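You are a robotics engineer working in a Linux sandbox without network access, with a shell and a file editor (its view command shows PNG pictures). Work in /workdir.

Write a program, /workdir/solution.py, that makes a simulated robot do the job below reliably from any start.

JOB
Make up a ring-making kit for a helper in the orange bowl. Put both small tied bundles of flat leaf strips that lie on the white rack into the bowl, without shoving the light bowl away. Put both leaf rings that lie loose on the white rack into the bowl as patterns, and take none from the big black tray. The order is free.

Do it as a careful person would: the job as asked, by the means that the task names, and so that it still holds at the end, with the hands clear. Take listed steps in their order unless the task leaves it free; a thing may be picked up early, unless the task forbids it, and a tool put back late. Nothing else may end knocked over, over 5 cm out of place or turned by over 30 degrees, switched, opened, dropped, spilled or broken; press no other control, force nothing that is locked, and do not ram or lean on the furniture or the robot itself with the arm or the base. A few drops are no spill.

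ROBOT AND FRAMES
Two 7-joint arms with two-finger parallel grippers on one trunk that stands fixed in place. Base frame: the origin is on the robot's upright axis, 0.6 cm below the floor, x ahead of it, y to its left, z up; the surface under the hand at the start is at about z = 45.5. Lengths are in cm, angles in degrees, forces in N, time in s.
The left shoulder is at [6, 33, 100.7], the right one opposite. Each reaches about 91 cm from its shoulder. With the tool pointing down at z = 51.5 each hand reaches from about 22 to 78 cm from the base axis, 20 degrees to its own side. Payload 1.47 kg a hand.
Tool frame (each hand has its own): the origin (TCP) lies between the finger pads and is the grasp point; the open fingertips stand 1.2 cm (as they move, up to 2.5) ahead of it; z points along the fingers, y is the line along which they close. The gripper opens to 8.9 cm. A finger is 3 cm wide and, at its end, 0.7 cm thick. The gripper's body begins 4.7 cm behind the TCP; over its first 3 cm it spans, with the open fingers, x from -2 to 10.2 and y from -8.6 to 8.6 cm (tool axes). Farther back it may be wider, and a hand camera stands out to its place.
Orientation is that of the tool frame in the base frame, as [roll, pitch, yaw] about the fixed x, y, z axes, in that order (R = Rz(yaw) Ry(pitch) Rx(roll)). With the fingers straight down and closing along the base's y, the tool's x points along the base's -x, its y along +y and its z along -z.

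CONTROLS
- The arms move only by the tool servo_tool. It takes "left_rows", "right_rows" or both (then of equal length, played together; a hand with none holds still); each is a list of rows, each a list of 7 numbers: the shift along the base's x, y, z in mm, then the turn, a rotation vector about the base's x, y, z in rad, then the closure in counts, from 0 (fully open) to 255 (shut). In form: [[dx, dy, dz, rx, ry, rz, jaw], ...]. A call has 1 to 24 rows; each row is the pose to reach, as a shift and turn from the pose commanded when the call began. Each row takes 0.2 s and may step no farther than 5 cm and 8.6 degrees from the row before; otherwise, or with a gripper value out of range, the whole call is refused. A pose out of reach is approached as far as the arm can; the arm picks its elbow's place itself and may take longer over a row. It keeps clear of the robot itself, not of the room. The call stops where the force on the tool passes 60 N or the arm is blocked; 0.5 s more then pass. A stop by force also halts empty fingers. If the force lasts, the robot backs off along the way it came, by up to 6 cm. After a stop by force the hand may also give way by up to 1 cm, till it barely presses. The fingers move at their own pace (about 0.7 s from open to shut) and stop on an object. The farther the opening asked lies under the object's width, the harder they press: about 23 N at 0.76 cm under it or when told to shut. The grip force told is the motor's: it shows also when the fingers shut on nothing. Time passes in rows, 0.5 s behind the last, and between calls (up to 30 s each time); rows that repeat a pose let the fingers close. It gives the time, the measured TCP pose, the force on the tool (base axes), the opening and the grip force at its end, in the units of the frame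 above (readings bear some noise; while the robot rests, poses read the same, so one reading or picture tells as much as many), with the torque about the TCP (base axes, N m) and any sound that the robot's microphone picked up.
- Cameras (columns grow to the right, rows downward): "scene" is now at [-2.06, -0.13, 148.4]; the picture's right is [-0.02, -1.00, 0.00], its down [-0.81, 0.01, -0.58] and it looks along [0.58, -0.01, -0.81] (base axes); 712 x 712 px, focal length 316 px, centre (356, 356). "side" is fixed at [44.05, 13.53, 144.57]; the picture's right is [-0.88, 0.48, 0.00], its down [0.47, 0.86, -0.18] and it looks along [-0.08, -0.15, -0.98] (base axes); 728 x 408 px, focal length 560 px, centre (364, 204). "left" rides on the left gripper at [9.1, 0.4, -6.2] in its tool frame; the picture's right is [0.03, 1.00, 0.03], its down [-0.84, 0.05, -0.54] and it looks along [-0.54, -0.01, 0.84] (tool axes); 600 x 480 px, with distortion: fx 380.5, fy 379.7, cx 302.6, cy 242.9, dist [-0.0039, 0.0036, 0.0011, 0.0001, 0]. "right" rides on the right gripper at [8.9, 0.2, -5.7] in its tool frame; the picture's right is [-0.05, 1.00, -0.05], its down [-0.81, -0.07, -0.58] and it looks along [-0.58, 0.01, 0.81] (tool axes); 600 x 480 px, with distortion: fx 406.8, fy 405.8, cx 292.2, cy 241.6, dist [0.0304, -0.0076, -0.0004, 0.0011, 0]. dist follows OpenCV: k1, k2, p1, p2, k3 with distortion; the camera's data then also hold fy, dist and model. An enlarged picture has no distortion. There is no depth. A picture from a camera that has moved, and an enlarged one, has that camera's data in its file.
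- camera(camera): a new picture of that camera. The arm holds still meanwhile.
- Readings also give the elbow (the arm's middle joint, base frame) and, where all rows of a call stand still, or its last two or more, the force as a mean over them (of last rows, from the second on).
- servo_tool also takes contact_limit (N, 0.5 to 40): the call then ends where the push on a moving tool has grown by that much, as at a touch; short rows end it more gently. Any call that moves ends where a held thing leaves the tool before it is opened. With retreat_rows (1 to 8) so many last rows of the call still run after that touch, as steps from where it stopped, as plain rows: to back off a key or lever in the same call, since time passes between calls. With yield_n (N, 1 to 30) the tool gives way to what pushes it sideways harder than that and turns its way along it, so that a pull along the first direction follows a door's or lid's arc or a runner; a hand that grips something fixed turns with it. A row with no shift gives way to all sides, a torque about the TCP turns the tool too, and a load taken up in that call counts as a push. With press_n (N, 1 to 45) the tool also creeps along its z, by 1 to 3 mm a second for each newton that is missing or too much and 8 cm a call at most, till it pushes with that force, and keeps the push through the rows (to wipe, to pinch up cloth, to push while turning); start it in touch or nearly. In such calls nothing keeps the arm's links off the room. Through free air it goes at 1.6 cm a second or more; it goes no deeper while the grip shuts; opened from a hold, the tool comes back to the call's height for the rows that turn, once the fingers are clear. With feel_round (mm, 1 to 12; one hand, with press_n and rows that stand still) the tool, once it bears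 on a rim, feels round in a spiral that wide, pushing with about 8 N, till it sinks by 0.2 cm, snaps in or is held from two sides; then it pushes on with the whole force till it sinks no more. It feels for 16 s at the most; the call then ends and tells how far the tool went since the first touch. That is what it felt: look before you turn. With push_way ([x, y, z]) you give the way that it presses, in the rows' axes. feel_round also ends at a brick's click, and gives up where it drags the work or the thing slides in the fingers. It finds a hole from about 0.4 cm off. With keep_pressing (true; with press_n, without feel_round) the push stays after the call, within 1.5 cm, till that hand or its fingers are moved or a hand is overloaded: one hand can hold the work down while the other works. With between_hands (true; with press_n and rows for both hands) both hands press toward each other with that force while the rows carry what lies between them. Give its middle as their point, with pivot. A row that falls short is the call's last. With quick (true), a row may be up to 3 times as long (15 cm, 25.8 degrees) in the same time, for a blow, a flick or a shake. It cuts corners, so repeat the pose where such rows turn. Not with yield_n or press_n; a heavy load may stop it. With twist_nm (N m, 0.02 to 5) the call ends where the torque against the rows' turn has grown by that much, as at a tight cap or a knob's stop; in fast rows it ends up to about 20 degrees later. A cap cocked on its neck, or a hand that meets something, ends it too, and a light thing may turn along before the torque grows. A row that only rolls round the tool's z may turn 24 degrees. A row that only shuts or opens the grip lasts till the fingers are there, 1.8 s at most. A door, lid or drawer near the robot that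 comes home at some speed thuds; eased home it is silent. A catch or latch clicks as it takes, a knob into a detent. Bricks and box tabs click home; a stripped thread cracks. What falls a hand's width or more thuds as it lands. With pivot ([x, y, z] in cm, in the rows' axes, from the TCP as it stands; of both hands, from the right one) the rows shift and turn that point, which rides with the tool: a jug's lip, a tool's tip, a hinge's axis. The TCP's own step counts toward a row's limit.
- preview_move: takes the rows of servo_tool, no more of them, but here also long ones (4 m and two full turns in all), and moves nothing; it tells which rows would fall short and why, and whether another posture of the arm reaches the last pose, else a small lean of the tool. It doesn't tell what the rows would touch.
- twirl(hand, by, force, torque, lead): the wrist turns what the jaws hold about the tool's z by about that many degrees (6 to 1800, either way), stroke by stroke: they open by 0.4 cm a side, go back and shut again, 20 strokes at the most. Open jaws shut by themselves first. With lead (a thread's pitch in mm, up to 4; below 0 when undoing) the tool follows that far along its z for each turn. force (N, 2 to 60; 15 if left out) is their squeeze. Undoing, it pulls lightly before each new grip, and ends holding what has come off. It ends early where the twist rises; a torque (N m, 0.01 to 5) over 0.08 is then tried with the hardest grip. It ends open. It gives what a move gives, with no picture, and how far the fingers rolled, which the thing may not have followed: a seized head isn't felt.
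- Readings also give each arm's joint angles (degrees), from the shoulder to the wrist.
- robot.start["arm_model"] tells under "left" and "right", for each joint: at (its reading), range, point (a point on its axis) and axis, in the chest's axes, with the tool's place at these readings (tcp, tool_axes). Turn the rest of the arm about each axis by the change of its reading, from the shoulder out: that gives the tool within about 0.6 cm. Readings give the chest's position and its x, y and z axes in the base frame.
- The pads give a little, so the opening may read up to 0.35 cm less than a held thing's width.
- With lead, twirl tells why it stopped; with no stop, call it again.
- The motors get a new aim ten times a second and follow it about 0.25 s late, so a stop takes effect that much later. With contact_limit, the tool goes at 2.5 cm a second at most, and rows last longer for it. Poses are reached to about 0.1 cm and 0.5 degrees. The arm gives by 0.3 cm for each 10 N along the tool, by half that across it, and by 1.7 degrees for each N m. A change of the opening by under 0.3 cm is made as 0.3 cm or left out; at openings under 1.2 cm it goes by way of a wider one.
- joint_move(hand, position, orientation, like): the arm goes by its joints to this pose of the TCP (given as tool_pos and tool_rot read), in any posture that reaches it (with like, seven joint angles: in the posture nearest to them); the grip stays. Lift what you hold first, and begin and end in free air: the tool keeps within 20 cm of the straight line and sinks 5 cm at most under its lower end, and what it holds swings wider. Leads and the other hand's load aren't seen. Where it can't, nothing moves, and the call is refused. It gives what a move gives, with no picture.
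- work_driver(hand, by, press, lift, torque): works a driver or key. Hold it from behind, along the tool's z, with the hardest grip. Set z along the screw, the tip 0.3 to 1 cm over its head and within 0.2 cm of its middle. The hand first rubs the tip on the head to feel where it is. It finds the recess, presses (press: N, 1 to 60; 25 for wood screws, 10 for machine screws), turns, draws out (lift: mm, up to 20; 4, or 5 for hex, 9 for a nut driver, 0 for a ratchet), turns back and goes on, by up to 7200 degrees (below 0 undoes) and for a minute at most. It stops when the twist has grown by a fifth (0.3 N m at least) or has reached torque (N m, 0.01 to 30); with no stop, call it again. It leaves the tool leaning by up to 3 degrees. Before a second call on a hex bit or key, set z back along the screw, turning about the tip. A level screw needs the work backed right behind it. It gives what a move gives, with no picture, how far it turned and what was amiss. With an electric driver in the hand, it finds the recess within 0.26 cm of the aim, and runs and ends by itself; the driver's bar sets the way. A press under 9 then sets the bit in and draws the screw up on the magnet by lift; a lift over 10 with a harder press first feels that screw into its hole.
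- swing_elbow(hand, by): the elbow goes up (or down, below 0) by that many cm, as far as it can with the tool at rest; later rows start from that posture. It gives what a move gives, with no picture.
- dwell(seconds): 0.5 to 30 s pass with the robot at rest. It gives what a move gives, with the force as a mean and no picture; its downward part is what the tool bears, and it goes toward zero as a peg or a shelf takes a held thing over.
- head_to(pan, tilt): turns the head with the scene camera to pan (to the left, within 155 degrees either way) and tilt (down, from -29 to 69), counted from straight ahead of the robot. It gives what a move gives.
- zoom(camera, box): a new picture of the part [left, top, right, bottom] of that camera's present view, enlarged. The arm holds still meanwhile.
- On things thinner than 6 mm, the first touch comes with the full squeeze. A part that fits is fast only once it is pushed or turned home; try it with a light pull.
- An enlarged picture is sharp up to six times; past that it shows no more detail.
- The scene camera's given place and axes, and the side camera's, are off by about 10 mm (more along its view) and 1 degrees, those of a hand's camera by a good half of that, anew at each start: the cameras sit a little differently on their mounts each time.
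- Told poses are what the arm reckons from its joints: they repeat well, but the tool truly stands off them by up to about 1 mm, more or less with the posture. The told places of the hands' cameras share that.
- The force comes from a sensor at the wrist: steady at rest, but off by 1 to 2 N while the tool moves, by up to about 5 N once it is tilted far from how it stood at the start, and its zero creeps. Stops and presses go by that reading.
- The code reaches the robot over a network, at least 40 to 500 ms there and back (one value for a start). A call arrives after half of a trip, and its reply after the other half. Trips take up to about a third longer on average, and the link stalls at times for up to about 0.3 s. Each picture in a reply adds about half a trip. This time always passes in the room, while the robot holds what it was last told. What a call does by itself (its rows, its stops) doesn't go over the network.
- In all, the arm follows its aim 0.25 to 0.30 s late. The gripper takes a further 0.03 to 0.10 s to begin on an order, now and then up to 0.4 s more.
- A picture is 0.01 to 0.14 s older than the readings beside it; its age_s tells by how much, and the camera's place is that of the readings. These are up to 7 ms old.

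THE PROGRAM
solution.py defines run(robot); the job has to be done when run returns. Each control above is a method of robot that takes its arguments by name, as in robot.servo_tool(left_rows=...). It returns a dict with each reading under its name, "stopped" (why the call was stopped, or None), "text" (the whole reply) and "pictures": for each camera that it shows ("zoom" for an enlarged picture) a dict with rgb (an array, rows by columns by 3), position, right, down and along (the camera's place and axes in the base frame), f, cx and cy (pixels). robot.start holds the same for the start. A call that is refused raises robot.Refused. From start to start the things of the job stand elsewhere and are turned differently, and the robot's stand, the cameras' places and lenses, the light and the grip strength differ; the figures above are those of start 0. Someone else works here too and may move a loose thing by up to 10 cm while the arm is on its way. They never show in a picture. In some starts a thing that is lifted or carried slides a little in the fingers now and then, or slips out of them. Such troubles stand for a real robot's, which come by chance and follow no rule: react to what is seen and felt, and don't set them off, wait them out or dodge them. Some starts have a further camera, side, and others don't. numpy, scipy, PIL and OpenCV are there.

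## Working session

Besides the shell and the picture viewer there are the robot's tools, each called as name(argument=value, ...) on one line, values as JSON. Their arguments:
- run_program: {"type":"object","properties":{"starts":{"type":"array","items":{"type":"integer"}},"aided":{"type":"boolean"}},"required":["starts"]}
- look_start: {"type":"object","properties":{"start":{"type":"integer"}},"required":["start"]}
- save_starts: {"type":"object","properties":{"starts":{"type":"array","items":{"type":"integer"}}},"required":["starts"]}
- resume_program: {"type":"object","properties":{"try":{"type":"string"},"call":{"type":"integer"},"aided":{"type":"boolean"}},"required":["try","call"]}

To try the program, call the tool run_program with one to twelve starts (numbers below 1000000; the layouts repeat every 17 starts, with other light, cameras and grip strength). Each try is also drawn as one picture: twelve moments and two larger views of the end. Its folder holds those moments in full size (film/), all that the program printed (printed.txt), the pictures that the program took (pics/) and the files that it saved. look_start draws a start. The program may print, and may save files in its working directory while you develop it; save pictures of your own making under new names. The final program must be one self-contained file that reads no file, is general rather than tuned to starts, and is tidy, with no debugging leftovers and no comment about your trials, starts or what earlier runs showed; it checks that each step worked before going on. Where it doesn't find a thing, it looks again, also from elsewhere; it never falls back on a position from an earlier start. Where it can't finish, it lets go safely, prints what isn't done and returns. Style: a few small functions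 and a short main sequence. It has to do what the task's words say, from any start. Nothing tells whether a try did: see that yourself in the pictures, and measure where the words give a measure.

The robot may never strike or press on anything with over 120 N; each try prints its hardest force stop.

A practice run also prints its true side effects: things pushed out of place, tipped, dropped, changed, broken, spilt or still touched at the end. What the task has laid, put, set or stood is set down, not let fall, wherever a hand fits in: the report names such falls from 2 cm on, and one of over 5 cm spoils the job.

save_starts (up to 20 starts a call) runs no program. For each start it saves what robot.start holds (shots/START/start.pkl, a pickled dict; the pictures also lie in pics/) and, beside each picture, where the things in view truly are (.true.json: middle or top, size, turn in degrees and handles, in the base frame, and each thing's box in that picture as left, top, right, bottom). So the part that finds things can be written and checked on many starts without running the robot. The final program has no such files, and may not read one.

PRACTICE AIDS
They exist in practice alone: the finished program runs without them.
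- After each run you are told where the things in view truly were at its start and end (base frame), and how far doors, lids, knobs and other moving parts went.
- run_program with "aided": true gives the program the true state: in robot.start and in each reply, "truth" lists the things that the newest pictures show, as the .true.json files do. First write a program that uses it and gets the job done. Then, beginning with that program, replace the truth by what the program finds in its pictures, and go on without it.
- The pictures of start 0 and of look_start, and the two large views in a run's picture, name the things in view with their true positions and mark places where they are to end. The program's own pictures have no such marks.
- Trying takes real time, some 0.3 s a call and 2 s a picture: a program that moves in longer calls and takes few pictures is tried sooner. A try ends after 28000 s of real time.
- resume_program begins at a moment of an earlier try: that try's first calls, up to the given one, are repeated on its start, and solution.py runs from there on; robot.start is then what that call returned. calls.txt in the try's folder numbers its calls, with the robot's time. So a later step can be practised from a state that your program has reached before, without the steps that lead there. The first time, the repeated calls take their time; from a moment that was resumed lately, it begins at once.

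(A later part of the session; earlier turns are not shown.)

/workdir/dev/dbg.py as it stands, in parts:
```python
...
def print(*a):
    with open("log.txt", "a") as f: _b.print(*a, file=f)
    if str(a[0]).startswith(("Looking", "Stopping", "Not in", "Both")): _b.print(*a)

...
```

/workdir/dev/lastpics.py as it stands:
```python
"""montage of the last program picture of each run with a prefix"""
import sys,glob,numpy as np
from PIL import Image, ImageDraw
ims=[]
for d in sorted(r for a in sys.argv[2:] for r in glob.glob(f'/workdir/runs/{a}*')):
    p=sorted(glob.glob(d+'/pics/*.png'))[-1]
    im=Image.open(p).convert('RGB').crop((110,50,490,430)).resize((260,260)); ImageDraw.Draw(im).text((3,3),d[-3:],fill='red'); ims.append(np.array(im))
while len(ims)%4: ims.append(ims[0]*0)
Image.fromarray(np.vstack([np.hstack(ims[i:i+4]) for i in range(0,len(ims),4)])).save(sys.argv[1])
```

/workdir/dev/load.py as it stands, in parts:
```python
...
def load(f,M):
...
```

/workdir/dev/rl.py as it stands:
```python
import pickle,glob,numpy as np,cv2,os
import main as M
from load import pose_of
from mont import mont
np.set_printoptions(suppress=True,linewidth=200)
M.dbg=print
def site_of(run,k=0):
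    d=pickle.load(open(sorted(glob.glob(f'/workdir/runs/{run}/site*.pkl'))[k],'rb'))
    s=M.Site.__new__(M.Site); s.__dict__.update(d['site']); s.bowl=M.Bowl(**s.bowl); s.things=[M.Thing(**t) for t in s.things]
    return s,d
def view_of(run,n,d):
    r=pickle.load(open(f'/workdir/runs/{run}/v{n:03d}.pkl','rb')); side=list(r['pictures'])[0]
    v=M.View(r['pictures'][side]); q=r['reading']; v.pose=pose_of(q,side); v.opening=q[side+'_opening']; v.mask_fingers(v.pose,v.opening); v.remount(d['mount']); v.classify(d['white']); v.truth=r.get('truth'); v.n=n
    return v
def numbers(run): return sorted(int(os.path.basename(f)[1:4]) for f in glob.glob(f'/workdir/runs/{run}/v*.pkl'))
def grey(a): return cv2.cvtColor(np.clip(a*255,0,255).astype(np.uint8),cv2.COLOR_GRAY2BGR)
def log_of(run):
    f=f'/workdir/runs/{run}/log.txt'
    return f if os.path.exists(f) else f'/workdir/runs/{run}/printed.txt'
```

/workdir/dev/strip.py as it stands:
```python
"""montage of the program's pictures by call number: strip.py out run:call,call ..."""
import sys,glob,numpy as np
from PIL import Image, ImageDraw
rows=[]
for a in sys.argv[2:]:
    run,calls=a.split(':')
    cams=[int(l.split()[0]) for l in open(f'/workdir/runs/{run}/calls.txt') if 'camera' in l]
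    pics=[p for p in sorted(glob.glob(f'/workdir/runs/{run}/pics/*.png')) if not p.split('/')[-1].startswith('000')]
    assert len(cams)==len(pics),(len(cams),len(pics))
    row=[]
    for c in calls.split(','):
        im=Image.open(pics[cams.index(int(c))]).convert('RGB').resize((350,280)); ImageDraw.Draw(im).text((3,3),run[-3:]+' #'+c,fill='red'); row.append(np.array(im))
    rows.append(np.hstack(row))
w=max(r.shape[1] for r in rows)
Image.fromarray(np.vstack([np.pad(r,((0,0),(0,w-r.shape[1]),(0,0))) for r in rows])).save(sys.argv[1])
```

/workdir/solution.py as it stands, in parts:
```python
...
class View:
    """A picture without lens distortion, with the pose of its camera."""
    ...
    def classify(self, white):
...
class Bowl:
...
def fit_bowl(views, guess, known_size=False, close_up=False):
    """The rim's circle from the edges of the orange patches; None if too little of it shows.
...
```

run_program(starts=[142,143,144,145,146,147,148,149,150,151,152,153])

```text
start 142: the program ran to its end; ended at 532 s after 314 calls; force stops 0; side effects: none; picture: runs/073_start142/film.png
truly, at the start (base frame, cm): fresh strip bundle middle [35.9, -8.3, 41.8], turned -4.0 degrees; orange bowl middle [35.7, 13.8, 43.5], turned -89.0 degrees; fresh strip bundle middle [37.5, -0.8, 41.8], turned -179.0 degrees; leaf ring middle [49.3, -7.9, 42.1], turned -103.0 degrees; leaf ring middle [62.8, -6.5, 42.2], turned -89.0 degrees; leaf ring middle [40.2, -24.6, 48.4], turned 6.0 degrees; leaf ring middle [44.8, -19.7, 47.1], turned 173.0 degrees; leaf ring middle [40.2, -20.2, 46.3], turned 66.0 degrees; leaf ring middle [38.8, -31.1, 49.2], turned -160.0 degrees; leaf ring middle [42.9, -22.2, 45.3], turned 23.0 degrees; leaf ring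 middle [37.7, -27.1, 46.2], turned -146.0 degrees; leaf ring middle [45.6, -30.5, 47.5], turned 170.0 degrees; leaf ring middle [29.2, -25.5, 49.0], turned -139.0 degrees; leaf ring middle [48.1, -22.1, 45.6], turned 42.0 degrees; leaf ring middle [38.2, -23.5, 45.1], turned 32.0 degrees; leaf ring middle [34.0, -22.1, 45.7], turned -150.0 degrees
truly, at the end (base frame, cm): fresh strip bundle middle [34.5, 11.3, 45.8], turned 12.0 degrees; orange bowl middle [35.7, 13.8, 43.5], turned -89.0 degrees; fresh strip bundle middle [34.5, 16.3, 46.1], turned -179.0 degrees; leaf ring middle [33.1, 13.8, 42.7], turned -173.0 degrees; leaf ring middle [35.4, 16.5, 42.7], turned -35.0 degrees; leaf strip middle [59.4, 16.6, 51.2], turned -120.0 degrees; leaf strip middle [56.2, 18.6, 48.8], turned -88.0 degrees; leaf strip middle [62.4, 16.5, 51.5], turned -69.0 degrees; leaf strip middle [64.3, 15.5, 50.9], turned -168.0 degrees; leaf strip middle [66.3, 14.8, 51.6], turned -128.0 degrees; leaf strip middle [62.3, 23.3, 51.4], turned -83.0 degrees; leaf strip middle [67.1, 12.1, 51.9], turned -139.0 degrees; leaf strip middle [65.8, 16.1, 51.1], turned -74.0 degrees; leaf strip middle [65.4, 18.3, 51.4], turned -102.0 degrees; leaf strip middle [62.2, 24.7, 51.2], turned -67.0 degrees; leaf strip middle [56.8, 26.9, 48.8], turned -80.0 degrees
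Looking again: the bundle or the bowl is no longer where it was
Looking again: the right arm fell short of its goal
Looking again: the bundle had to be drawn into the open
Both rings and both bundles are in the bowl.

start 143: the program ran to its end; ended at 342 s after 178 calls; force stops 0; side effects: none; picture: runs/073_start143/film.png
truly, at the start (base frame, cm): fresh strip bundle middle [37.1, -0.3, 43.9], turned 21.0 degrees; orange bowl middle [34.7, 23.0, 45.6], turned -91.0 degrees; fresh strip bundle middle [35.2, 6.5, 43.9], turned 17.0 degrees; leaf ring middle [53.3, 0.7, 44.3], turned -85.0 degrees; leaf ring middle [65.5, 2.7, 44.4], turned -86.0 degrees; leaf ring middle [47.0, -12.4, 49.7], turned 177.0 degrees; leaf strip middle [60.6, 27.5, 53.6], turned -116.0 degrees; leaf ring middle [54.1, -9.4, 47.5], turned 93.0 degrees; leaf ring middle [50.7, -14.8, 48.1], turned 46.0 degrees; leaf ring middle [55.4, -15.2, 48.2], turned -153.0 degrees; leaf ring middle [42.3, -18.0, 51.1], turned 9.0 degrees; leaf strip middle [57.0, 29.6, 51.0], turned -85.0 degrees; leaf ring middle [42.1, -13.2, 48.8], turned 69.0 degrees; leaf ring middle [47.9, -10.3, 46.6], turned -132.0 degrees; leaf ring middle [45.2, -15.3, 47.8], turned 26.0 degrees; leaf ring middle [54.8, -19.7, 48.3], turned 125.0 degrees
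truly, at the end (base frame, cm): fresh strip bundle middle [35.4, 19.8, 48.5], turned 41.0 degrees; orange bowl middle [34.6, 22.9, 45.6], turned -90.0 degrees; fresh strip bundle middle [32.1, 24.0, 47.9], turned 28.0 degrees; leaf ring middle [30.9, 21.0, 45.4], turned -3.0 degrees; leaf ring middle [36.1, 20.7, 44.9], turned -157.0 degrees; leaf strip middle [57.0, 29.6, 51.0], turned -85.0 degrees; leaf strip middle [60.6, 27.5, 53.6], turned -116.0 degrees; leaf strip middle [57.2, 38.1, 50.9], turned -77.0 degrees; leaf strip middle [63.9, 27.9, 53.9], turned -65.0 degrees; leaf strip middle [59.7, 40.0, 53.3], turned -82.0 degrees; leaf strip middle [63.5, 34.6, 53.8], turned -80.0 degrees; leaf strip middle [63.2, 36.1, 53.6], turned -63.0 degrees; leaf strip middle [63.4, 37.8, 54.1], turned -107.0 degrees; cabbage seedling middle [44.0, 37.7, 49.3], turned -86.0 degrees; big strip bundle middle [58.6, 31.3, 46.9], turned -83.0 degrees; cabbage seedling middle [43.3, 40.0, 51.6], turned -86.0 degrees
Both rings and both bundles are in the bowl.

start 144: the program ran to its end; ended at 402 s after 267 calls; force stops 0; side effects: none; picture: runs/073_start144/film.png
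truly, at the start (base frame, cm): fresh strip bundle middle [39.3, 0.4, 41.7], turned 180.0 degrees; orange bowl middle [37.9, 21.8, 43.4], turned -75.0 degrees; fresh strip bundle middle [40.9, 8.0, 41.7], turned 9.0 degrees; leaf ring middle [55.0, 0.8, 42.0], turned -97.0 degrees; leaf ring middle [68.9, 3.3, 42.0], turned -87.0 degrees; leaf strip middle [61.8, 37.5, 50.9], turned -80.0 degrees; leaf strip middle [65.3, 35.7, 51.6], turned -105.0 degrees; leaf strip middle [65.2, 34.1, 51.2], turned -61.0 degrees; leaf strip middle [65.4, 32.7, 51.4], turned -78.0 degrees; leaf strip middle [59.6, 35.7, 48.8], turned -75.0 degrees; leaf strip middle [66.7, 36.7, 51.1], turned -21.0 degrees; leaf strip middle [63.2, 25.8, 51.2], turned -114.0 degrees; leaf strip middle [69.6, 39.2, 52.7], turned 5.0 degrees; leaf strip middle [59.8, 42.4, 48.6], turned -53.0 degrees; leaf strip middle [59.3, 43.4, 48.8], turned -63.0 degrees; leaf strip middle [70.4, 33.7, 52.6], turned -114.0 degrees
truly, at the end (base frame, cm): fresh strip bundle middle [39.6, 19.2, 45.9], turned -114.0 degrees; orange bowl middle [37.9, 21.7, 43.4], turned -75.0 degrees; fresh strip bundle middle [35.0, 21.8, 45.9], turned 57.0 degrees; leaf ring middle [35.4, 21.0, 42.7], turned -35.0 degrees; leaf ring middle [38.7, 19.0, 42.7], turned -148.0 degrees; leaf strip middle [59.8, 27.5, 48.7], turned -82.0 degrees; leaf strip middle [63.2, 25.8, 51.2], turned -114.0 degrees; leaf strip middle [59.6, 35.7, 48.8], turned -75.0 degrees; leaf strip middle [61.8, 37.5, 50.9], turned -80.0 degrees; leaf strip middle [66.2, 26.0, 51.4], turned -63.0 degrees; leaf strip middle [65.4, 32.7, 51.4], turned -78.0 degrees; leaf strip middle [65.2, 34.1, 51.2], turned -61.0 degrees; leaf strip middle [65.3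, 35.7, 51.6], turned -105.0 degrees; cabbage seedling middle [47.5, 34.5, 46.7], turned -83.0 degrees; cabbage seedling middle [46.8, 36.6, 48.8], turned -83.0 degrees; big strip bundle middle [61.2, 29.1, 44.7], turned -80.0 degrees
Looking again: the bundle or the bowl is no longer where it was
Looking again: the bundle had to be drawn into the open
Both rings and both bundles are in the bowl.

start 145: the program ran to its end; ended at 423 s after 235 calls; force stops 0; side effects: none; picture: runs/073_start145/film.png
truly, at the start (base frame, cm): fresh strip bundle middle [42.0, -6.5, 45.0], turned 7.0 degrees; orange bowl middle [38.0, 16.3, 46.8], turned -77.0 degrees; fresh strip bundle middle [36.4, 3.1, 45.0], turned 175.0 degrees; leaf ring middle [55.7, -4.2, 45.4], turned -81.0 degrees; leaf ring middle [67.7, -4.9, 45.4], turned -89.0 degrees; leaf strip middle [64.0, 20.3, 55.2], turned -119.0 degrees; leaf strip middle [67.2, 20.2, 55.5], turned -68.0 degrees; leaf strip middle [67.1, 27.6, 55.4], turned -83.0 degrees; leaf strip middle [66.9, 29.1, 55.2], turned -66.0 degrees; leaf strip middle [67.2, 30.9, 55.7], turned -110.0 degrees; leaf strip middle [72.6, 28.2, 56.8], turned -119.0 degrees; leaf strip middle [70.5, 22.2, 55.4], turned -102.0 degrees; leaf strip middle [73.4, 23.4, 56.7], turned -118.0 degrees; leaf strip middle [63.6, 33.2, 54.9], turned -85.0 degrees; leaf strip middle [69.3, 19.1, 54.8], turned -168.0 degrees; leaf strip middle [71.5, 18.4, 55.6], turned -128.0 degrees
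truly, at the end (base frame, cm): fresh strip bundle middle [34.2, 15.6, 50.2], turned -119.0 degrees; orange bowl middle [38.0, 16.2, 46.8], turned -77.0 degrees; fresh strip bundle middle [39.5, 13.6, 49.2], turned 74.0 degrees; leaf ring middle [35.3, 15.2, 46.0], turned -106.0 degrees; leaf ring middle [36.9, 18.7, 46.0], turned -52.0 degrees; leaf strip middle [64.0, 20.3, 55.2], turned -119.0 degrees; leaf strip middle [60.4, 22.5, 52.5], turned -87.0 degrees; leaf strip middle [67.2, 20.2, 55.5], turned -68.0 degrees; leaf strip middle [69.3, 19.1, 54.8], turned -168.0 degrees; leaf strip middle [71.5, 18.4, 55.6], turned -128.0 degrees; leaf strip middle [72.4, 15.5, 55.9], turned -138.0 degrees; leaf strip middle [57.4, 7.7, 44.4], turned 9.0 degrees; leaf strip middle [70.9, 19.8, 55.0], turned -73.0 degrees; leaf strip middle [67.1, 27.6, 55.4], turned -83.0 degrees; leaf strip middle [55.4, 5.8, 44.1], turned 12.0 degrees; leaf strip middle [70.5, 22.2, 55.4], turned -102.0 degrees
Looking again: stopped in row 7 (right hand): the held thing left the tool; the commanded pose is now the measured one
Both rings and both bundles are in the bowl.

start 146: the program ran to its end; ended at 365 s after 182 calls; force stops 0; side effects: none; picture: runs/073_start146/film.png
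truly, at the start (base frame, cm): fresh strip bundle middle [60.8, 37.1, 45.3], turned 67.0 degrees; orange bowl middle [38.9, 35.6, 47.1], turned -2.0 degrees; fresh strip bundle middle [52.0, 35.4, 45.3], turned 74.0 degrees; leaf ring middle [61.2, 50.8, 45.8], turned 2.0 degrees; leaf ring middle [63.0, 64.3, 45.8], turned -2.0 degrees; leaf strip middle [37.8, 62.0, 55.2], turned -32.0 degrees; leaf strip middle [37.8, 65.3, 55.5], turned 19.0 degrees; leaf strip middle [35.4, 58.7, 52.6], turned -1.0 degrees; leaf strip middle [31.0, 65.6, 55.4], turned 4.0 degrees; leaf strip middle [29.5, 65.5, 55.2], turned 21.0 degrees; leaf strip middle [27.8, 65.9, 55.7], turned -23.0 degrees; leaf strip middle [25.2, 62.4, 54.9], turned 2.0 degrees; leaf strip middle [39.1, 67.4, 54.8], turned -81.0 degrees; leaf strip middle [36.2, 68.6, 55.3], turned -15.0 degrees; leaf strip middle [26.8, 59.7, 52.4], turned 7.0 degrees; leaf strip middle [38.5, 69.0, 55.0], turned 14.0 degrees
truly, at the end (base frame, cm): fresh strip bundle middle [34.1, 38.2, 50.0], turned 121.0 degrees; orange bowl middle [35.6, 41.0, 47.1], turned -2.0 degrees; fresh strip bundle middle [38.6, 40.5, 49.4], turned 116.0 degrees; leaf ring middle [33.8, 39.4, 46.4], turned 118.0 degrees; leaf ring middle [37.6, 37.2, 46.9], turned -108.0 degrees; leaf strip middle [37.8, 62.0, 55.2], turned -32.0 degrees; leaf strip middle [35.4, 58.7, 52.6], turned -1.0 degrees; leaf strip middle [37.8, 65.3, 55.5], turned 19.0 degrees; leaf strip middle [31.0, 65.6, 55.4], turned 4.0 degrees; leaf strip middle [25.2, 62.4, 54.9], turned 2.0 degrees; leaf strip middle [29.5, 65.5, 55.2], turned 21.0 degrees; leaf strip middle [27.8, 65.9, 55.7], turned -23.0 degrees; leaf strip middle [26.8, 59.7, 52.4], turned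 7.0 degrees; leaf strip middle [39.1, 67.4, 54.8], turned -81.0 degrees; leaf strip middle [36.2, 68.6, 55.3], turned -15.0 degrees; leaf strip middle [27.0, 67.5, 55.1], turned 61.0 degrees
Both rings and both bundles are in the bowl.

start 147: the program ran to its end; ended at 265 s after 179 calls; force stops 0; side effects: none; picture: runs/073_start147/film.png
truly, at the start (base frame, cm): fresh strip bundle middle [35.5, -7.1, 44.2], turned -6.0 degrees; orange bowl middle [37.8, 17.6, 45.9], turned -90.0 degrees; fresh strip bundle middle [43.7, 1.4, 44.2], turned -15.0 degrees; leaf ring middle [51.8, -8.1, 44.6], turned -82.0 degrees; leaf ring middle [64.8, -7.6, 44.7], turned -95.0 degrees; leaf strip middle [63.7, 17.9, 53.8], turned -125.0 degrees; leaf strip middle [67.8, 24.3, 54.0], turned -89.0 degrees; leaf strip middle [67.2, 17.9, 54.2], turned -74.0 degrees; leaf strip middle [68.3, 27.5, 54.2], turned -116.0 degrees; leaf strip middle [67.8, 25.8, 53.8], turned -72.0 degrees; leaf strip middle [64.9, 30.3, 53.5], turned -91.0 degrees; leaf strip middle [73.5, 25.3, 55.3], turned -125.0 degrees; leaf strip middle [70.5, 19.2, 53.9], turned -108.0 degrees; leaf strip middle [73.7, 20.3, 55.2], turned -124.0 degrees; leaf strip middle [69.2, 16.5, 53.4], turned -174.0 degrees; leaf strip middle [70.0, 28.3, 53.7], turned -32.0 degrees
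truly, at the end (base frame, cm): fresh strip bundle middle [36.3, 15.4, 49.0], turned -10.0 degrees; orange bowl middle [38.1, 18.0, 45.9], turned -90.0 degrees; fresh strip bundle middle [36.5, 20.4, 48.1], turned -20.0 degrees; leaf ring middle [38.8, 15.5, 45.3], turned -2.0 degrees; leaf ring middle [35.5, 17.2, 45.3], turned -91.0 degrees; leaf strip middle [63.7, 17.9, 53.8], turned -125.0 degrees; leaf strip middle [60.6, 20.6, 51.2], turned -93.0 degrees; leaf strip middle [67.2, 17.9, 54.2], turned -74.0 degrees; leaf strip middle [69.2, 16.5, 53.4], turned -174.0 degrees; leaf strip middle [67.8, 24.3, 54.0], turned -89.0 degrees; leaf strip middle [71.3, 15.6, 54.2], turned -134.0 degrees; leaf strip middle [70.5, 19.2, 53.9], turned -108.0 degrees; leaf strip middle [62.1, 28.8, 51.1], turned -86.0 degrees; leaf strip middle [70.8, 17.1, 53.6], turned -79.0 degrees; leaf strip middle [55.9, 6.0, 43.7], turned 3.0 degrees; big strip bundle middle [62.4, 21.9, 47.2], turned -91.0 degrees
Both rings and both bundles are in the bowl.

start 148: the program ran to its end; ended at 321 s after 225 calls; force stops 0; side effects: none; picture: runs/073_start148/film.png
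truly, at the start (base frame, cm): fresh strip bundle middle [38.5, -10.1, 45.7], turned 6.0 degrees; orange bowl middle [37.9, 13.0, 47.5], turned -91.0 degrees; fresh strip bundle middle [38.7, -0.2, 45.7], turned -12.0 degrees; leaf ring middle [52.6, -12.7, 46.1], turned -100.0 degrees; leaf ring middle [67.8, -11.0, 46.2], turned -91.0 degrees; leaf strip middle [64.9, 14.8, 55.7], turned -121.0 degrees; leaf strip middle [68.3, 14.9, 56.0], turned -70.0 degrees; leaf strip middle [68.5, 21.7, 55.9], turned -85.0 degrees; leaf strip middle [68.3, 23.3, 55.7], turned -68.0 degrees; leaf strip middle [68.7, 25.0, 56.2], turned -112.0 degrees; leaf strip middle [71.6, 16.6, 55.8], turned -104.0 degrees; leaf strip middle [74.7, 17.8, 57.1], turned -120.0 degrees; leaf strip middle [70.5, 13.7, 55.3], turned -170.0 degrees; leaf strip middle [74.1, 22.8, 57.2], turned -121.0 degrees; leaf strip middle [72.7, 12.9, 56.1], turned -130.0 degrees; leaf ring middle [56.3, -37.1, 52.6], turned -7.0 degrees
truly, at the end (base frame, cm): fresh strip bundle middle [37.2, 16.0, 50.4], turned -13.0 degrees; orange bowl middle [37.9, 13.0, 47.5], turned -91.0 degrees; fresh strip bundle middle [36.4, 10.9, 50.0], turned -5.0 degrees; leaf ring middle [34.9, 12.3, 47.1], turned -154.0 degrees; leaf ring middle [37.4, 15.5, 47.0], turned -27.0 degrees; leaf strip middle [64.9, 14.8, 55.7], turned -121.0 degrees; leaf strip middle [61.5, 17.2, 53.0], turned -89.0 degrees; leaf strip middle [68.3, 14.9, 56.0], turned -70.0 degrees; leaf strip middle [70.5, 13.7, 55.3], turned -170.0 degrees; leaf strip middle [68.5, 21.7, 55.9], turned -85.0 degrees; leaf strip middle [62.3, 25.9, 52.9], turned -82.0 degrees; leaf strip middle [71.6, 16.6, 55.8], turned -104.0 degrees; leaf strip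 middle [72.7, 12.9, 56.1], turned -130.0 degrees; big strip bundle middle [63.2, 18.8, 48.8], turned -87.0 degrees; leaf strip middle [68.3, 23.3, 55.7], turned -68.0 degrees; leaf strip middle [72.1, 14.3, 55.5], turned -75.0 degrees
Looking again: the bundle or the bowl is no longer where it was
Both rings and both bundles are in the bowl.

start 149: the program ran to its end; ended at 323 s after 179 calls; force stops 0; side effects: none; picture: runs/073_start149/film.png
truly, at the start (base frame, cm): fresh strip bundle middle [30.6, -14.1, 46.0], turned 8.0 degrees; orange bowl middle [34.2, 8.8, 47.9], turned -101.0 degrees; fresh strip bundle middle [38.4, -5.0, 46.0], turned -176.0 degrees; leaf ring middle [50.0, -14.1, 46.4], turned -76.0 degrees; leaf ring middle [63.5, -15.9, 46.4], turned -94.0 degrees; leaf strip middle [65.5, 10.2, 56.9], turned -73.0 degrees; leaf strip middle [62.2, 10.5, 56.6], turned -125.0 degrees; leaf strip middle [72.2, 12.8, 58.1], turned -123.0 degrees; leaf strip middle [69.1, 11.9, 56.8], turned -107.0 degrees; leaf strip middle [66.1, 17.8, 56.8], turned -88.0 degrees; leaf strip middle [69.8, 7.8, 57.1], turned -133.0 degrees; leaf strip middle [71.9, 17.9, 58.3], turned -124.0 degrees; leaf strip middle [67.6, 8.8, 56.2], turned -173.0 degrees; leaf strip middle [69.3, 9.4, 56.4], turned -79.0 degrees; leaf strip middle [66.1, 19.4, 56.6], turned -72.0 degrees; leaf strip middle [70.4, 4.8, 57.4], turned -143.0 degrees
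truly, at the end (base frame, cm): fresh strip bundle middle [33.7, 11.6, 50.6], turned 160.0 degrees; orange bowl middle [34.2, 8.8, 47.9], turned -101.0 degrees; fresh strip bundle middle [32.2, 6.3, 50.6], turned 170.0 degrees; leaf ring middle [31.4, 7.6, 47.0], turned -83.0 degrees; leaf ring middle [33.4, 11.7, 47.0], turned 5.0 degrees; leaf strip middle [62.2, 10.5, 56.6], turned -125.0 degrees; leaf strip middle [58.7, 13.1, 53.8], turned -93.0 degrees; leaf strip middle [65.5, 10.2, 56.9], turned -73.0 degrees; leaf strip middle [67.6, 8.8, 56.2], turned -173.0 degrees; leaf strip middle [66.1, 17.8, 56.8], turned -88.0 degrees; leaf strip middle [69.8, 7.8, 57.1], turned -133.0 degrees; leaf strip middle [69.3, 9.4, 56.4], turned -79.0 degrees; leaf strip middle [69.1, 11.9, 56.8], turned -107.0 degrees; leaf strip middle [70.4, 4.8, 57.4], turned -143.0 degrees; leaf strip middle [60.2, 22.4, 53.9], turned -85.0 degrees; big strip bundle middle [60.7, 14.7, 49.3], turned -91.0 degrees
Both rings and both bundles are in the bowl.

start 150: the program ran to its end; ended at 422 s after 269 calls; force stops 0; side effects: none; picture: runs/073_start150/film.png
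truly, at the start (base frame, cm): fresh strip bundle middle [36.3, -7.4, 46.5], turned -11.0 degrees; orange bowl middle [35.6, 14.5, 48.3], turned -78.0 degrees; fresh strip bundle middle [36.0, 0.0, 46.5], turned 0.0 degrees; leaf ring middle [51.5, -5.4, 46.9], turned -105.0 degrees; leaf ring middle [66.8, -5.7, 47.1], turned -87.0 degrees; leaf strip middle [65.7, 31.0, 57.1], turned -109.0 degrees; leaf strip middle [65.7, 27.7, 56.8], turned -82.0 degrees; leaf strip middle [65.5, 29.2, 56.6], turned -65.0 degrees; leaf strip middle [61.9, 33.4, 56.3], turned -84.0 degrees; leaf strip middle [71.4, 29.3, 58.2], turned -117.0 degrees; leaf strip middle [70.9, 34.6, 58.3], turned 2.0 degrees; leaf strip middle [67.4, 32.0, 56.5], turned -25.0 degrees; leaf strip middle [62.4, 20.4, 56.6], turned -118.0 degrees; leaf strip middle [65.9, 20.8, 57.0], turned -66.0 degrees; leaf strip middle [72.3, 24.2, 58.1], turned -117.0 degrees; leaf strip middle [69.2, 22.7, 56.8], turned -100.0 degrees
truly, at the end (base frame, cm): fresh strip bundle middle [37.5, 16.5, 51.5], turned -12.0 degrees; orange bowl middle [35.1, 14.4, 48.3], turned -79.0 degrees; fresh strip bundle middle [33.2, 12.1, 51.0], turned -4.0 degrees; leaf ring middle [35.8, 16.6, 47.7], turned -94.0 degrees; leaf ring middle [32.4, 13.6, 47.7], turned 58.0 degrees; leaf strip middle [62.3, 20.4, 56.6], turned -117.0 degrees; leaf strip middle [58.8, 22.7, 53.9], turned -86.0 degrees; leaf strip middle [65.9, 20.8, 57.0], turned -66.0 degrees; leaf strip middle [68.2, 19.7, 56.2], turned -166.0 degrees; leaf strip middle [55.9, 7.1, 46.0], turned 10.0 degrees; leaf strip middle [53.9, 5.2, 45.8], turned 13.0 degrees; leaf strip middle [55.0, 6.7, 45.4], turned 4.0 degrees; leaf strip middle [65.7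, 27.6, 56.8], turned -82.0 degrees; leaf strip middle [70.5, 19.0, 57.0], turned -127.0 degrees; leaf strip middle [69.8, 20.4, 56.4], turned -72.0 degrees; big strip bundle middle [60.5, 24.4, 49.7], turned -84.0 degrees
Looking again: the bundle or the bowl is no longer where it was
Looking again: the bundle had to be drawn into the open
Both rings and both bundles are in the bowl.

start 151: the program ran to its end; ended at 402 s after 289 calls; force stops 0; side effects: none; picture: runs/073_start151/film.png
truly, at the start (base frame, cm): fresh strip bundle middle [36.8, -14.4, 46.1], turned -16.0 degrees; orange bowl middle [40.3, 7.0, 47.9], turned -80.0 degrees; fresh strip bundle middle [37.0, -6.4, 46.1], turned 1.0 degrees; leaf ring middle [53.0, -15.5, 46.6], turned -93.0 degrees; leaf ring middle [67.2, -18.3, 46.6], turned -96.0 degrees; leaf ring middle [39.9, -35.2, 53.6], turned -1.0 degrees; leaf strip middle [66.8, 8.0, 56.4], turned -127.0 degrees; leaf strip middle [71.1, 14.9, 56.6], turned -90.0 degrees; leaf strip middle [71.1, 16.4, 56.4], turned -74.0 degrees; leaf strip middle [71.6, 18.2, 56.9], turned -117.0 degrees; leaf strip middle [70.2, 7.7, 56.8], turned -75.0 degrees; leaf ring middle [45.6, -30.4, 52.2], turned 166.0 degrees; leaf strip middle [68.3, 21.0, 56.1], turned -92.0 degrees; leaf ring middle [40.5, -30.3, 51.2], turned 59.0 degrees; leaf strip middle [76.8, 15.1, 58.0], turned -126.0 degrees; leaf strip middle [73.8, 9.1, 56.6], turned -109.0 degrees
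truly, at the end (base frame, cm): fresh strip bundle middle [36.8, 5.4, 51.2], turned -40.0 degrees; orange bowl middle [40.3, 7.0, 47.9], turned -80.0 degrees; fresh strip bundle middle [40.5, 9.4, 50.3], turned -52.0 degrees; leaf ring middle [38.8, 11.5, 47.8], turned -39.0 degrees; leaf ring middle [37.6, 5.9, 47.4], turned -137.0 degrees; leaf strip middle [66.8, 8.0, 56.4], turned -127.0 degrees; leaf strip middle [63.6, 10.8, 53.7], turned -95.0 degrees; leaf strip middle [70.2, 7.7, 56.8], turned -75.0 degrees; leaf strip middle [72.3, 6.2, 56.0], turned -175.0 degrees; leaf strip middle [71.1, 14.9, 56.6], turned -90.0 degrees; leaf strip middle [74.4, 5.2, 56.8], turned -135.0 degrees; leaf strip middle [74.8, 2.0, 57.1], turned -145.0 degrees; leaf strip middle [74.0, 6.7, 56.2], turned -81.0 degrees; leaf strip middle [73.8, 9.1, 56.6], turned -109.0 degrees; big strip bundle middle [65.5, 12.2, 49.3], turned -93.0 degrees; leaf strip middle [65.4, 19.6, 53.6], turned -87.0 degrees
Looking again: stopped in row 6 (right hand): the held thing left the tool; the commanded pose is now the measured one
Looking again: the bundle or the bowl is no longer where it was
Both rings and both bundles are in the bowl.

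start 152: the program ran to its end; ended at 288 s after 179 calls; force stops 0; side effects: none; picture: runs/073_start152/film.png
truly, at the start (base frame, cm): fresh strip bundle middle [34.7, -10.9, 45.8], turned -5.0 degrees; orange bowl middle [35.3, 12.7, 47.6], turned -101.0 degrees; fresh strip bundle middle [47.3, -5.5, 45.8], turned 4.0 degrees; leaf ring middle [51.2, -13.5, 46.2], turned -110.0 degrees; leaf ring middle [65.0, -10.4, 46.3], turned -91.0 degrees; leaf strip middle [65.5, 15.5, 56.1], turned -70.0 degrees; leaf ring middle [44.8, -24.6, 51.9], turned 172.0 degrees; leaf ring middle [39.6, -29.9, 53.3], turned 4.0 degrees; leaf strip middle [65.6, 22.3, 55.9], turned -85.0 degrees; leaf strip middle [71.9, 18.5, 57.2], turned -120.0 degrees; leaf strip middle [68.8, 17.2, 55.9], turned -104.0 degrees; leaf ring middle [53.4, -36.7, 52.7], turned -7.0 degrees; leaf strip middle [69.8, 13.5, 56.1], turned -130.0 degrees; leaf ring middle [45.5, -36.5, 52.3], turned 168.0 degrees; leaf strip middle [67.6, 14.3, 55.3], turned -170.0 degrees; leaf ring middle [48.4, -27.3, 50.1], turned 41.0 degrees
truly, at the end (base frame, cm): fresh strip bundle middle [32.0, 13.9, 50.8], turned -134.0 degrees; orange bowl middle [35.4, 12.7, 47.6], turned -101.0 degrees; fresh strip bundle middle [35.8, 10.2, 49.8], turned 58.0 degrees; leaf ring middle [32.5, 11.6, 47.2], turned -141.0 degrees; leaf ring middle [34.3, 15.3, 47.2], turned 13.0 degrees; leaf strip middle [59.2, 13.6, 53.2], turned -99.0 degrees; leaf strip middle [58.6, 17.8, 53.1], turned -89.0 degrees; leaf strip middle [65.5, 15.5, 56.1], turned -70.0 degrees; leaf strip middle [67.6, 14.3, 55.3], turned -170.0 degrees; leaf strip middle [65.6, 22.3, 55.9], turned -85.0 degrees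; leaf strip middle [59.5, 26.4, 53.0], turned -82.0 degrees; leaf strip middle [69.8, 13.5, 56.1], turned -130.0 degrees; leaf strip middle [68.8, 17.2, 55.9], turned -104.0 degrees; leaf strip middle [69.3, 15.0, 55.6], turned -75.0 degrees; big strip bundle middle [60.4, 19.4, 48.9], turned -87.0 degrees; leaf strip middle [65.5, 23.8, 55.7], turned -68.0 degrees
Both rings and both bundles are in the bowl.

start 153: the program ran to its end; ended at 394 s after 221 calls; force stops 0; side effects: none; picture: runs/073_start153/film.png
truly, at the start (base frame, cm): fresh strip bundle middle [37.6, -5.1, 46.9], turned 9.0 degrees; orange bowl middle [38.2, 19.8, 48.8], turned -86.0 degrees; fresh strip bundle middle [36.8, 4.2, 46.9], turned -178.0 degrees; leaf ring middle [52.4, -2.6, 47.2], turned -81.0 degrees; leaf ring middle [68.7, -2.6, 47.4], turned -90.0 degrees; leaf strip middle [61.7, 25.9, 54.7], turned -88.0 degrees; leaf strip middle [65.4, 23.5, 57.4], turned -120.0 degrees; leaf ring middle [57.4, -29.3, 53.8], turned -6.0 degrees; leaf ring middle [69.9, -23.2, 54.3], turned 84.0 degrees; leaf ring middle [49.4, -29.3, 53.4], turned 169.0 degrees; cabbage seedling middle [37.3, 38.3, 51.4], turned -90.0 degrees; leaf ring middle [63.8, -35.1, 54.6], turned -11.0 degrees; cabbage seedling middle [48.2, 37.7, 54.9], turned -90.0 degrees; leaf ring middle [56.2, -25.2, 51.5], turned 121.0 degrees; cabbage seedling middle [48.7, 35.3, 52.5], turned -90.0 degrees; leaf ring middle [61.5, -25.8, 51.6], turned -123.0 degrees
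truly, at the end (base frame, cm): fresh strip bundle middle [39.7, 17.2, 51.6], turned 57.0 degrees; orange bowl middle [38.2, 19.8, 48.8], turned -86.0 degrees; fresh strip bundle middle [35.3, 20.2, 51.4], turned -133.0 degrees; leaf ring middle [35.3, 19.0, 48.0], turned -114.0 degrees; leaf ring middle [39.1, 17.5, 48.0], turned -156.0 degrees; leaf strip middle [61.7, 25.9, 54.7], turned -88.0 degrees; leaf strip middle [65.4, 23.5, 57.4], turned -120.0 degrees; leaf strip middle [62.5, 35.1, 54.5], turned -81.0 degrees; leaf strip middle [68.7, 23.5, 57.8], turned -69.0 degrees; leaf strip middle [65.3, 36.8, 57.1], turned -86.0 degrees; leaf strip middle [68.8, 31.0, 57.6], turned -84.0 degrees; leaf strip middle [68.6, 32.6, 57.4], turned -67.0 degrees; leaf strip middle [69.0, 34.4, 57.9], turned -111.0 degrees; cabbage seedling middle [48.7, 35.3, 52.5], turned -90.0 degrees; big strip bundle middle [63.6, 27.6, 50.2], turned -86.0 degrees; leaf strip middle [70.9, 22.3, 57.0], turned -169.0 degrees
Looking again: the bundle had to be drawn into the open
Both rings and both bundles are in the bowl.
```

```bash
cd /workdir/dev; python3 lastpics.py /tmp/last73.png 073; cat bowltrack.py | head -30; for s in 145 151; do echo $s; awk '$4=="camera"{printf "%s ", $1} END{print ""}' ../runs/073_start$s/calls.txt; done
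```

```text
from rl import *; import sys
for run in sorted(os.path.basename(r) for a in sys.argv[1:] for r in glob.glob(f'/workdir/runs/{a}*')):
    last=None; out=[]
    for n in numbers(run):
        t=pickle.load(open(f'/workdir/runs/{run}/v{n:03d}.pkl','rb')).get('truth') or []
        b=[u for u in t if u['name']=='orange bowl']
        if b:
            c=np.array(b[0]['centre'])
            if last is not None and np.linalg.norm(c-last[1])>0.45: out.append('#%d-%d %s'%(last[0],n,(c-last[1]).round(1)))
            last=(n,c)
    if out: print(run,*out)
145
3 6 9 12 15 18 21 24 27 30 33 36 40 43 46 53 57 62 69 72 76 79 82 89 93 97 104 107 111 114 117 124 128 132 139 142 146 149 152 160 170 173 176 179 182 185 188 191 194 197 200 204 207 210 217 221 225 232 235 
151
3 6 9 12 15 18 21 24 27 30 33 36 40 43 46 54 64 67 70 73 76 79 82 85 88 91 94 98 101 104 118 123 127 134 137 141 144 147 154 158 162 169 172 176 179 182 189 193 197 204 207 211 214 217 224 227 230 233 236 239 242 245 248 251 254 258 261 264 271 275 279 286 289 
```

View /tmp/last73.png

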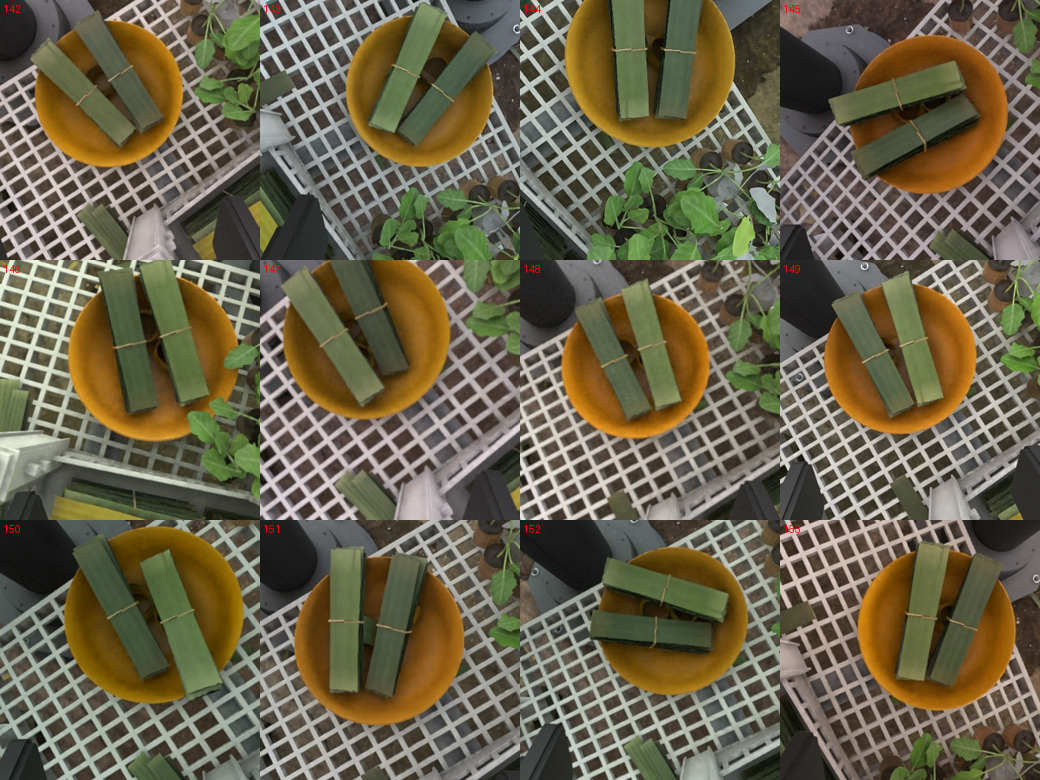

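```bash
cd /workdir/dev; cat > track146.py <<'EOF'
import sys,glob,json,numpy as np
sys.path.insert(0,'/workdir')
import solution as M
from PIL import Image
run='/workdir/runs/073_start146'
cams=[int(l.split()[0]) for l in open(run+'/calls.txt') if 'camera' in l]
pics=[p for p in sorted(glob.glob(run+'/pics/*.png')) if not p.split('/')[-1].startswith('000')]
views=[M.View(dict(json.load(open(p[:-4]+'.json')),rgb=np.array(Image.open(p).convert('RGB')))) for p in pics]
white=np.median([v.white() for v in views[1:12]],0); out=[]
for n,v in list(zip(cams,views))[1:]:
    v.classify(white); g=M.Bowl(np.array([37.2,38.3,50.0]),9.4); b=M.fit_bowl([v],g,known_size=True)
    if b and b is not g: out.append('#%d %s'%(n,b.top[:2].round(1)))
print(*out,sep=' | '); print(cams)
EOF
python3 track146.py; python3 strip.py /tmp/slips.png 073_start145:152,160,176 073_start151:46,54,85
```

```text
#6 [39.2 35.6] | #9 [39.  35.4] | #12 [39.2 35.4] | #15 [39.3 35.6] | #18 [40.4 35.2] | #24 [39.3 35.5] | #27 [39.3 35.8] | #59 [35.7 41.1] | #63 [35.8 41.2] | #67 [35.7 41.2] | #74 [35.8 41. ] | #77 [35.8 41.1] | #98 [35.6 41.3] | #109 [35.8 41. ] | #112 [35.8 41.1] | #116 [36.1 40. ] | #133 [35.8 41.2] | #137 [35.7 41.2] | #144 [35.8 41. ] | #147 [35.8 41.1] | #168 [35.8 41.3] | #172 [35.7 41.3] | #179 [35.8 40.8] | #182 [35.9 41. ]
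[3, 6, 9, 12, 15, 18, 21, 24, 27, 30, 33, 36, 40, 43, 46, 53, 59, 63, 67, 74, 77, 81, 84, 87, 94, 98, 102, 109, 112, 116, 119, 122, 129, 133, 137, 144, 147, 151, 154, 157, 164, 168, 172, 179, 182]
```

View /tmp/slips.png

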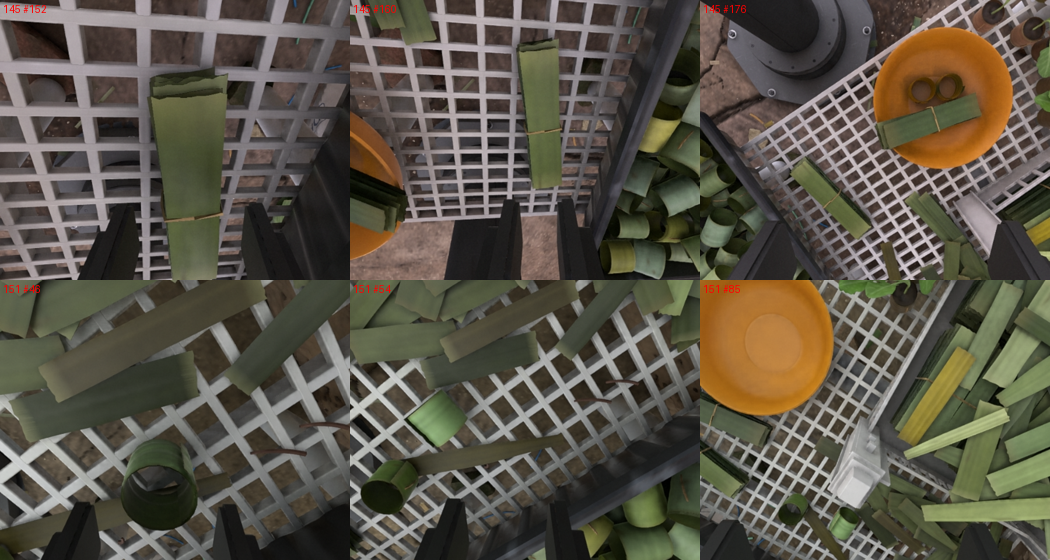

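```bash
cd /workdir; cmp solution.py runs/073_start153/solution.py && cmp solution.py dev/final_v5.py && echo "solution.py is the file that ran the last 12 tries"; grep -n "#" solution.py | grep -v "# ---" | cut -c1-150
```

```text
solution.py is the file that ran the last 12 tries
21:HOVER = 6.5  # how far before a grip the hand slows down
22:CARRYING_STEP = 2.0  # how far a loaded hand goes in one row
23:CAMERA_ON_TOOL, CAMERA_AIM = np.array([9.0, 0.0, -6.0]), 24.0  # aimed a little beside the fingers
25:# Camera place and aim, from the bowl toward the rack's back and toward the tray, and the wrist's twist.
29:# Length, width and height of the things, for a bowl of 10 cm radius.
33:# The bowl's inside: radii as shares of the rim's radius, and heights as shares of the rim's height.
35:GRIPS = {"ring": (0.91, 0.88), "bundle": (0.5,)}  # the openings to try, as shares of the width; rings crush
36:HARDEST_GRIP = {"ring": 10, "bundle": 60}  # in N
37:SLIDING_OPENING, SLIDING_PUSH = {"ring": 0, "bundle": 2.5}, {"ring": 2, "bundle": 4}  # in cm and in N
38:HOPELESS = 40  # the cost from which on a pose is not tried
39:WANTED, PATIENCE = 2, 6  # things of each kind; further tries for one of them
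213:    top: np.ndarray  # the middle of the rim
487:    angles: np.ndarray  # heading, roll and pitch; a ring on its side has a roll of 90
604:        for spin in (0, 90) if guess.angles[1] else (0,):  # on its side, a ring looks much the same crosswise
673:        self.tried = []  # the poses chosen since a thing last got into the bowl
747:            for _ in range(3):  # an unsteady first touch can halt the fingers
780:        self.reading = self.robot.dwell(seconds=0.8)  # lets the arm come to rest
871:    holds = holds[abs(holds[:, 1]) * (abs(holds[:, 2]) / 10 + abs(holds[:, 3])) < 25]  # rolled pads let a thing pivot
1010:        seen = replace(seen, size=seen.size[[0, 2, 1]]).resting(site)  # it lies on its narrow side
```

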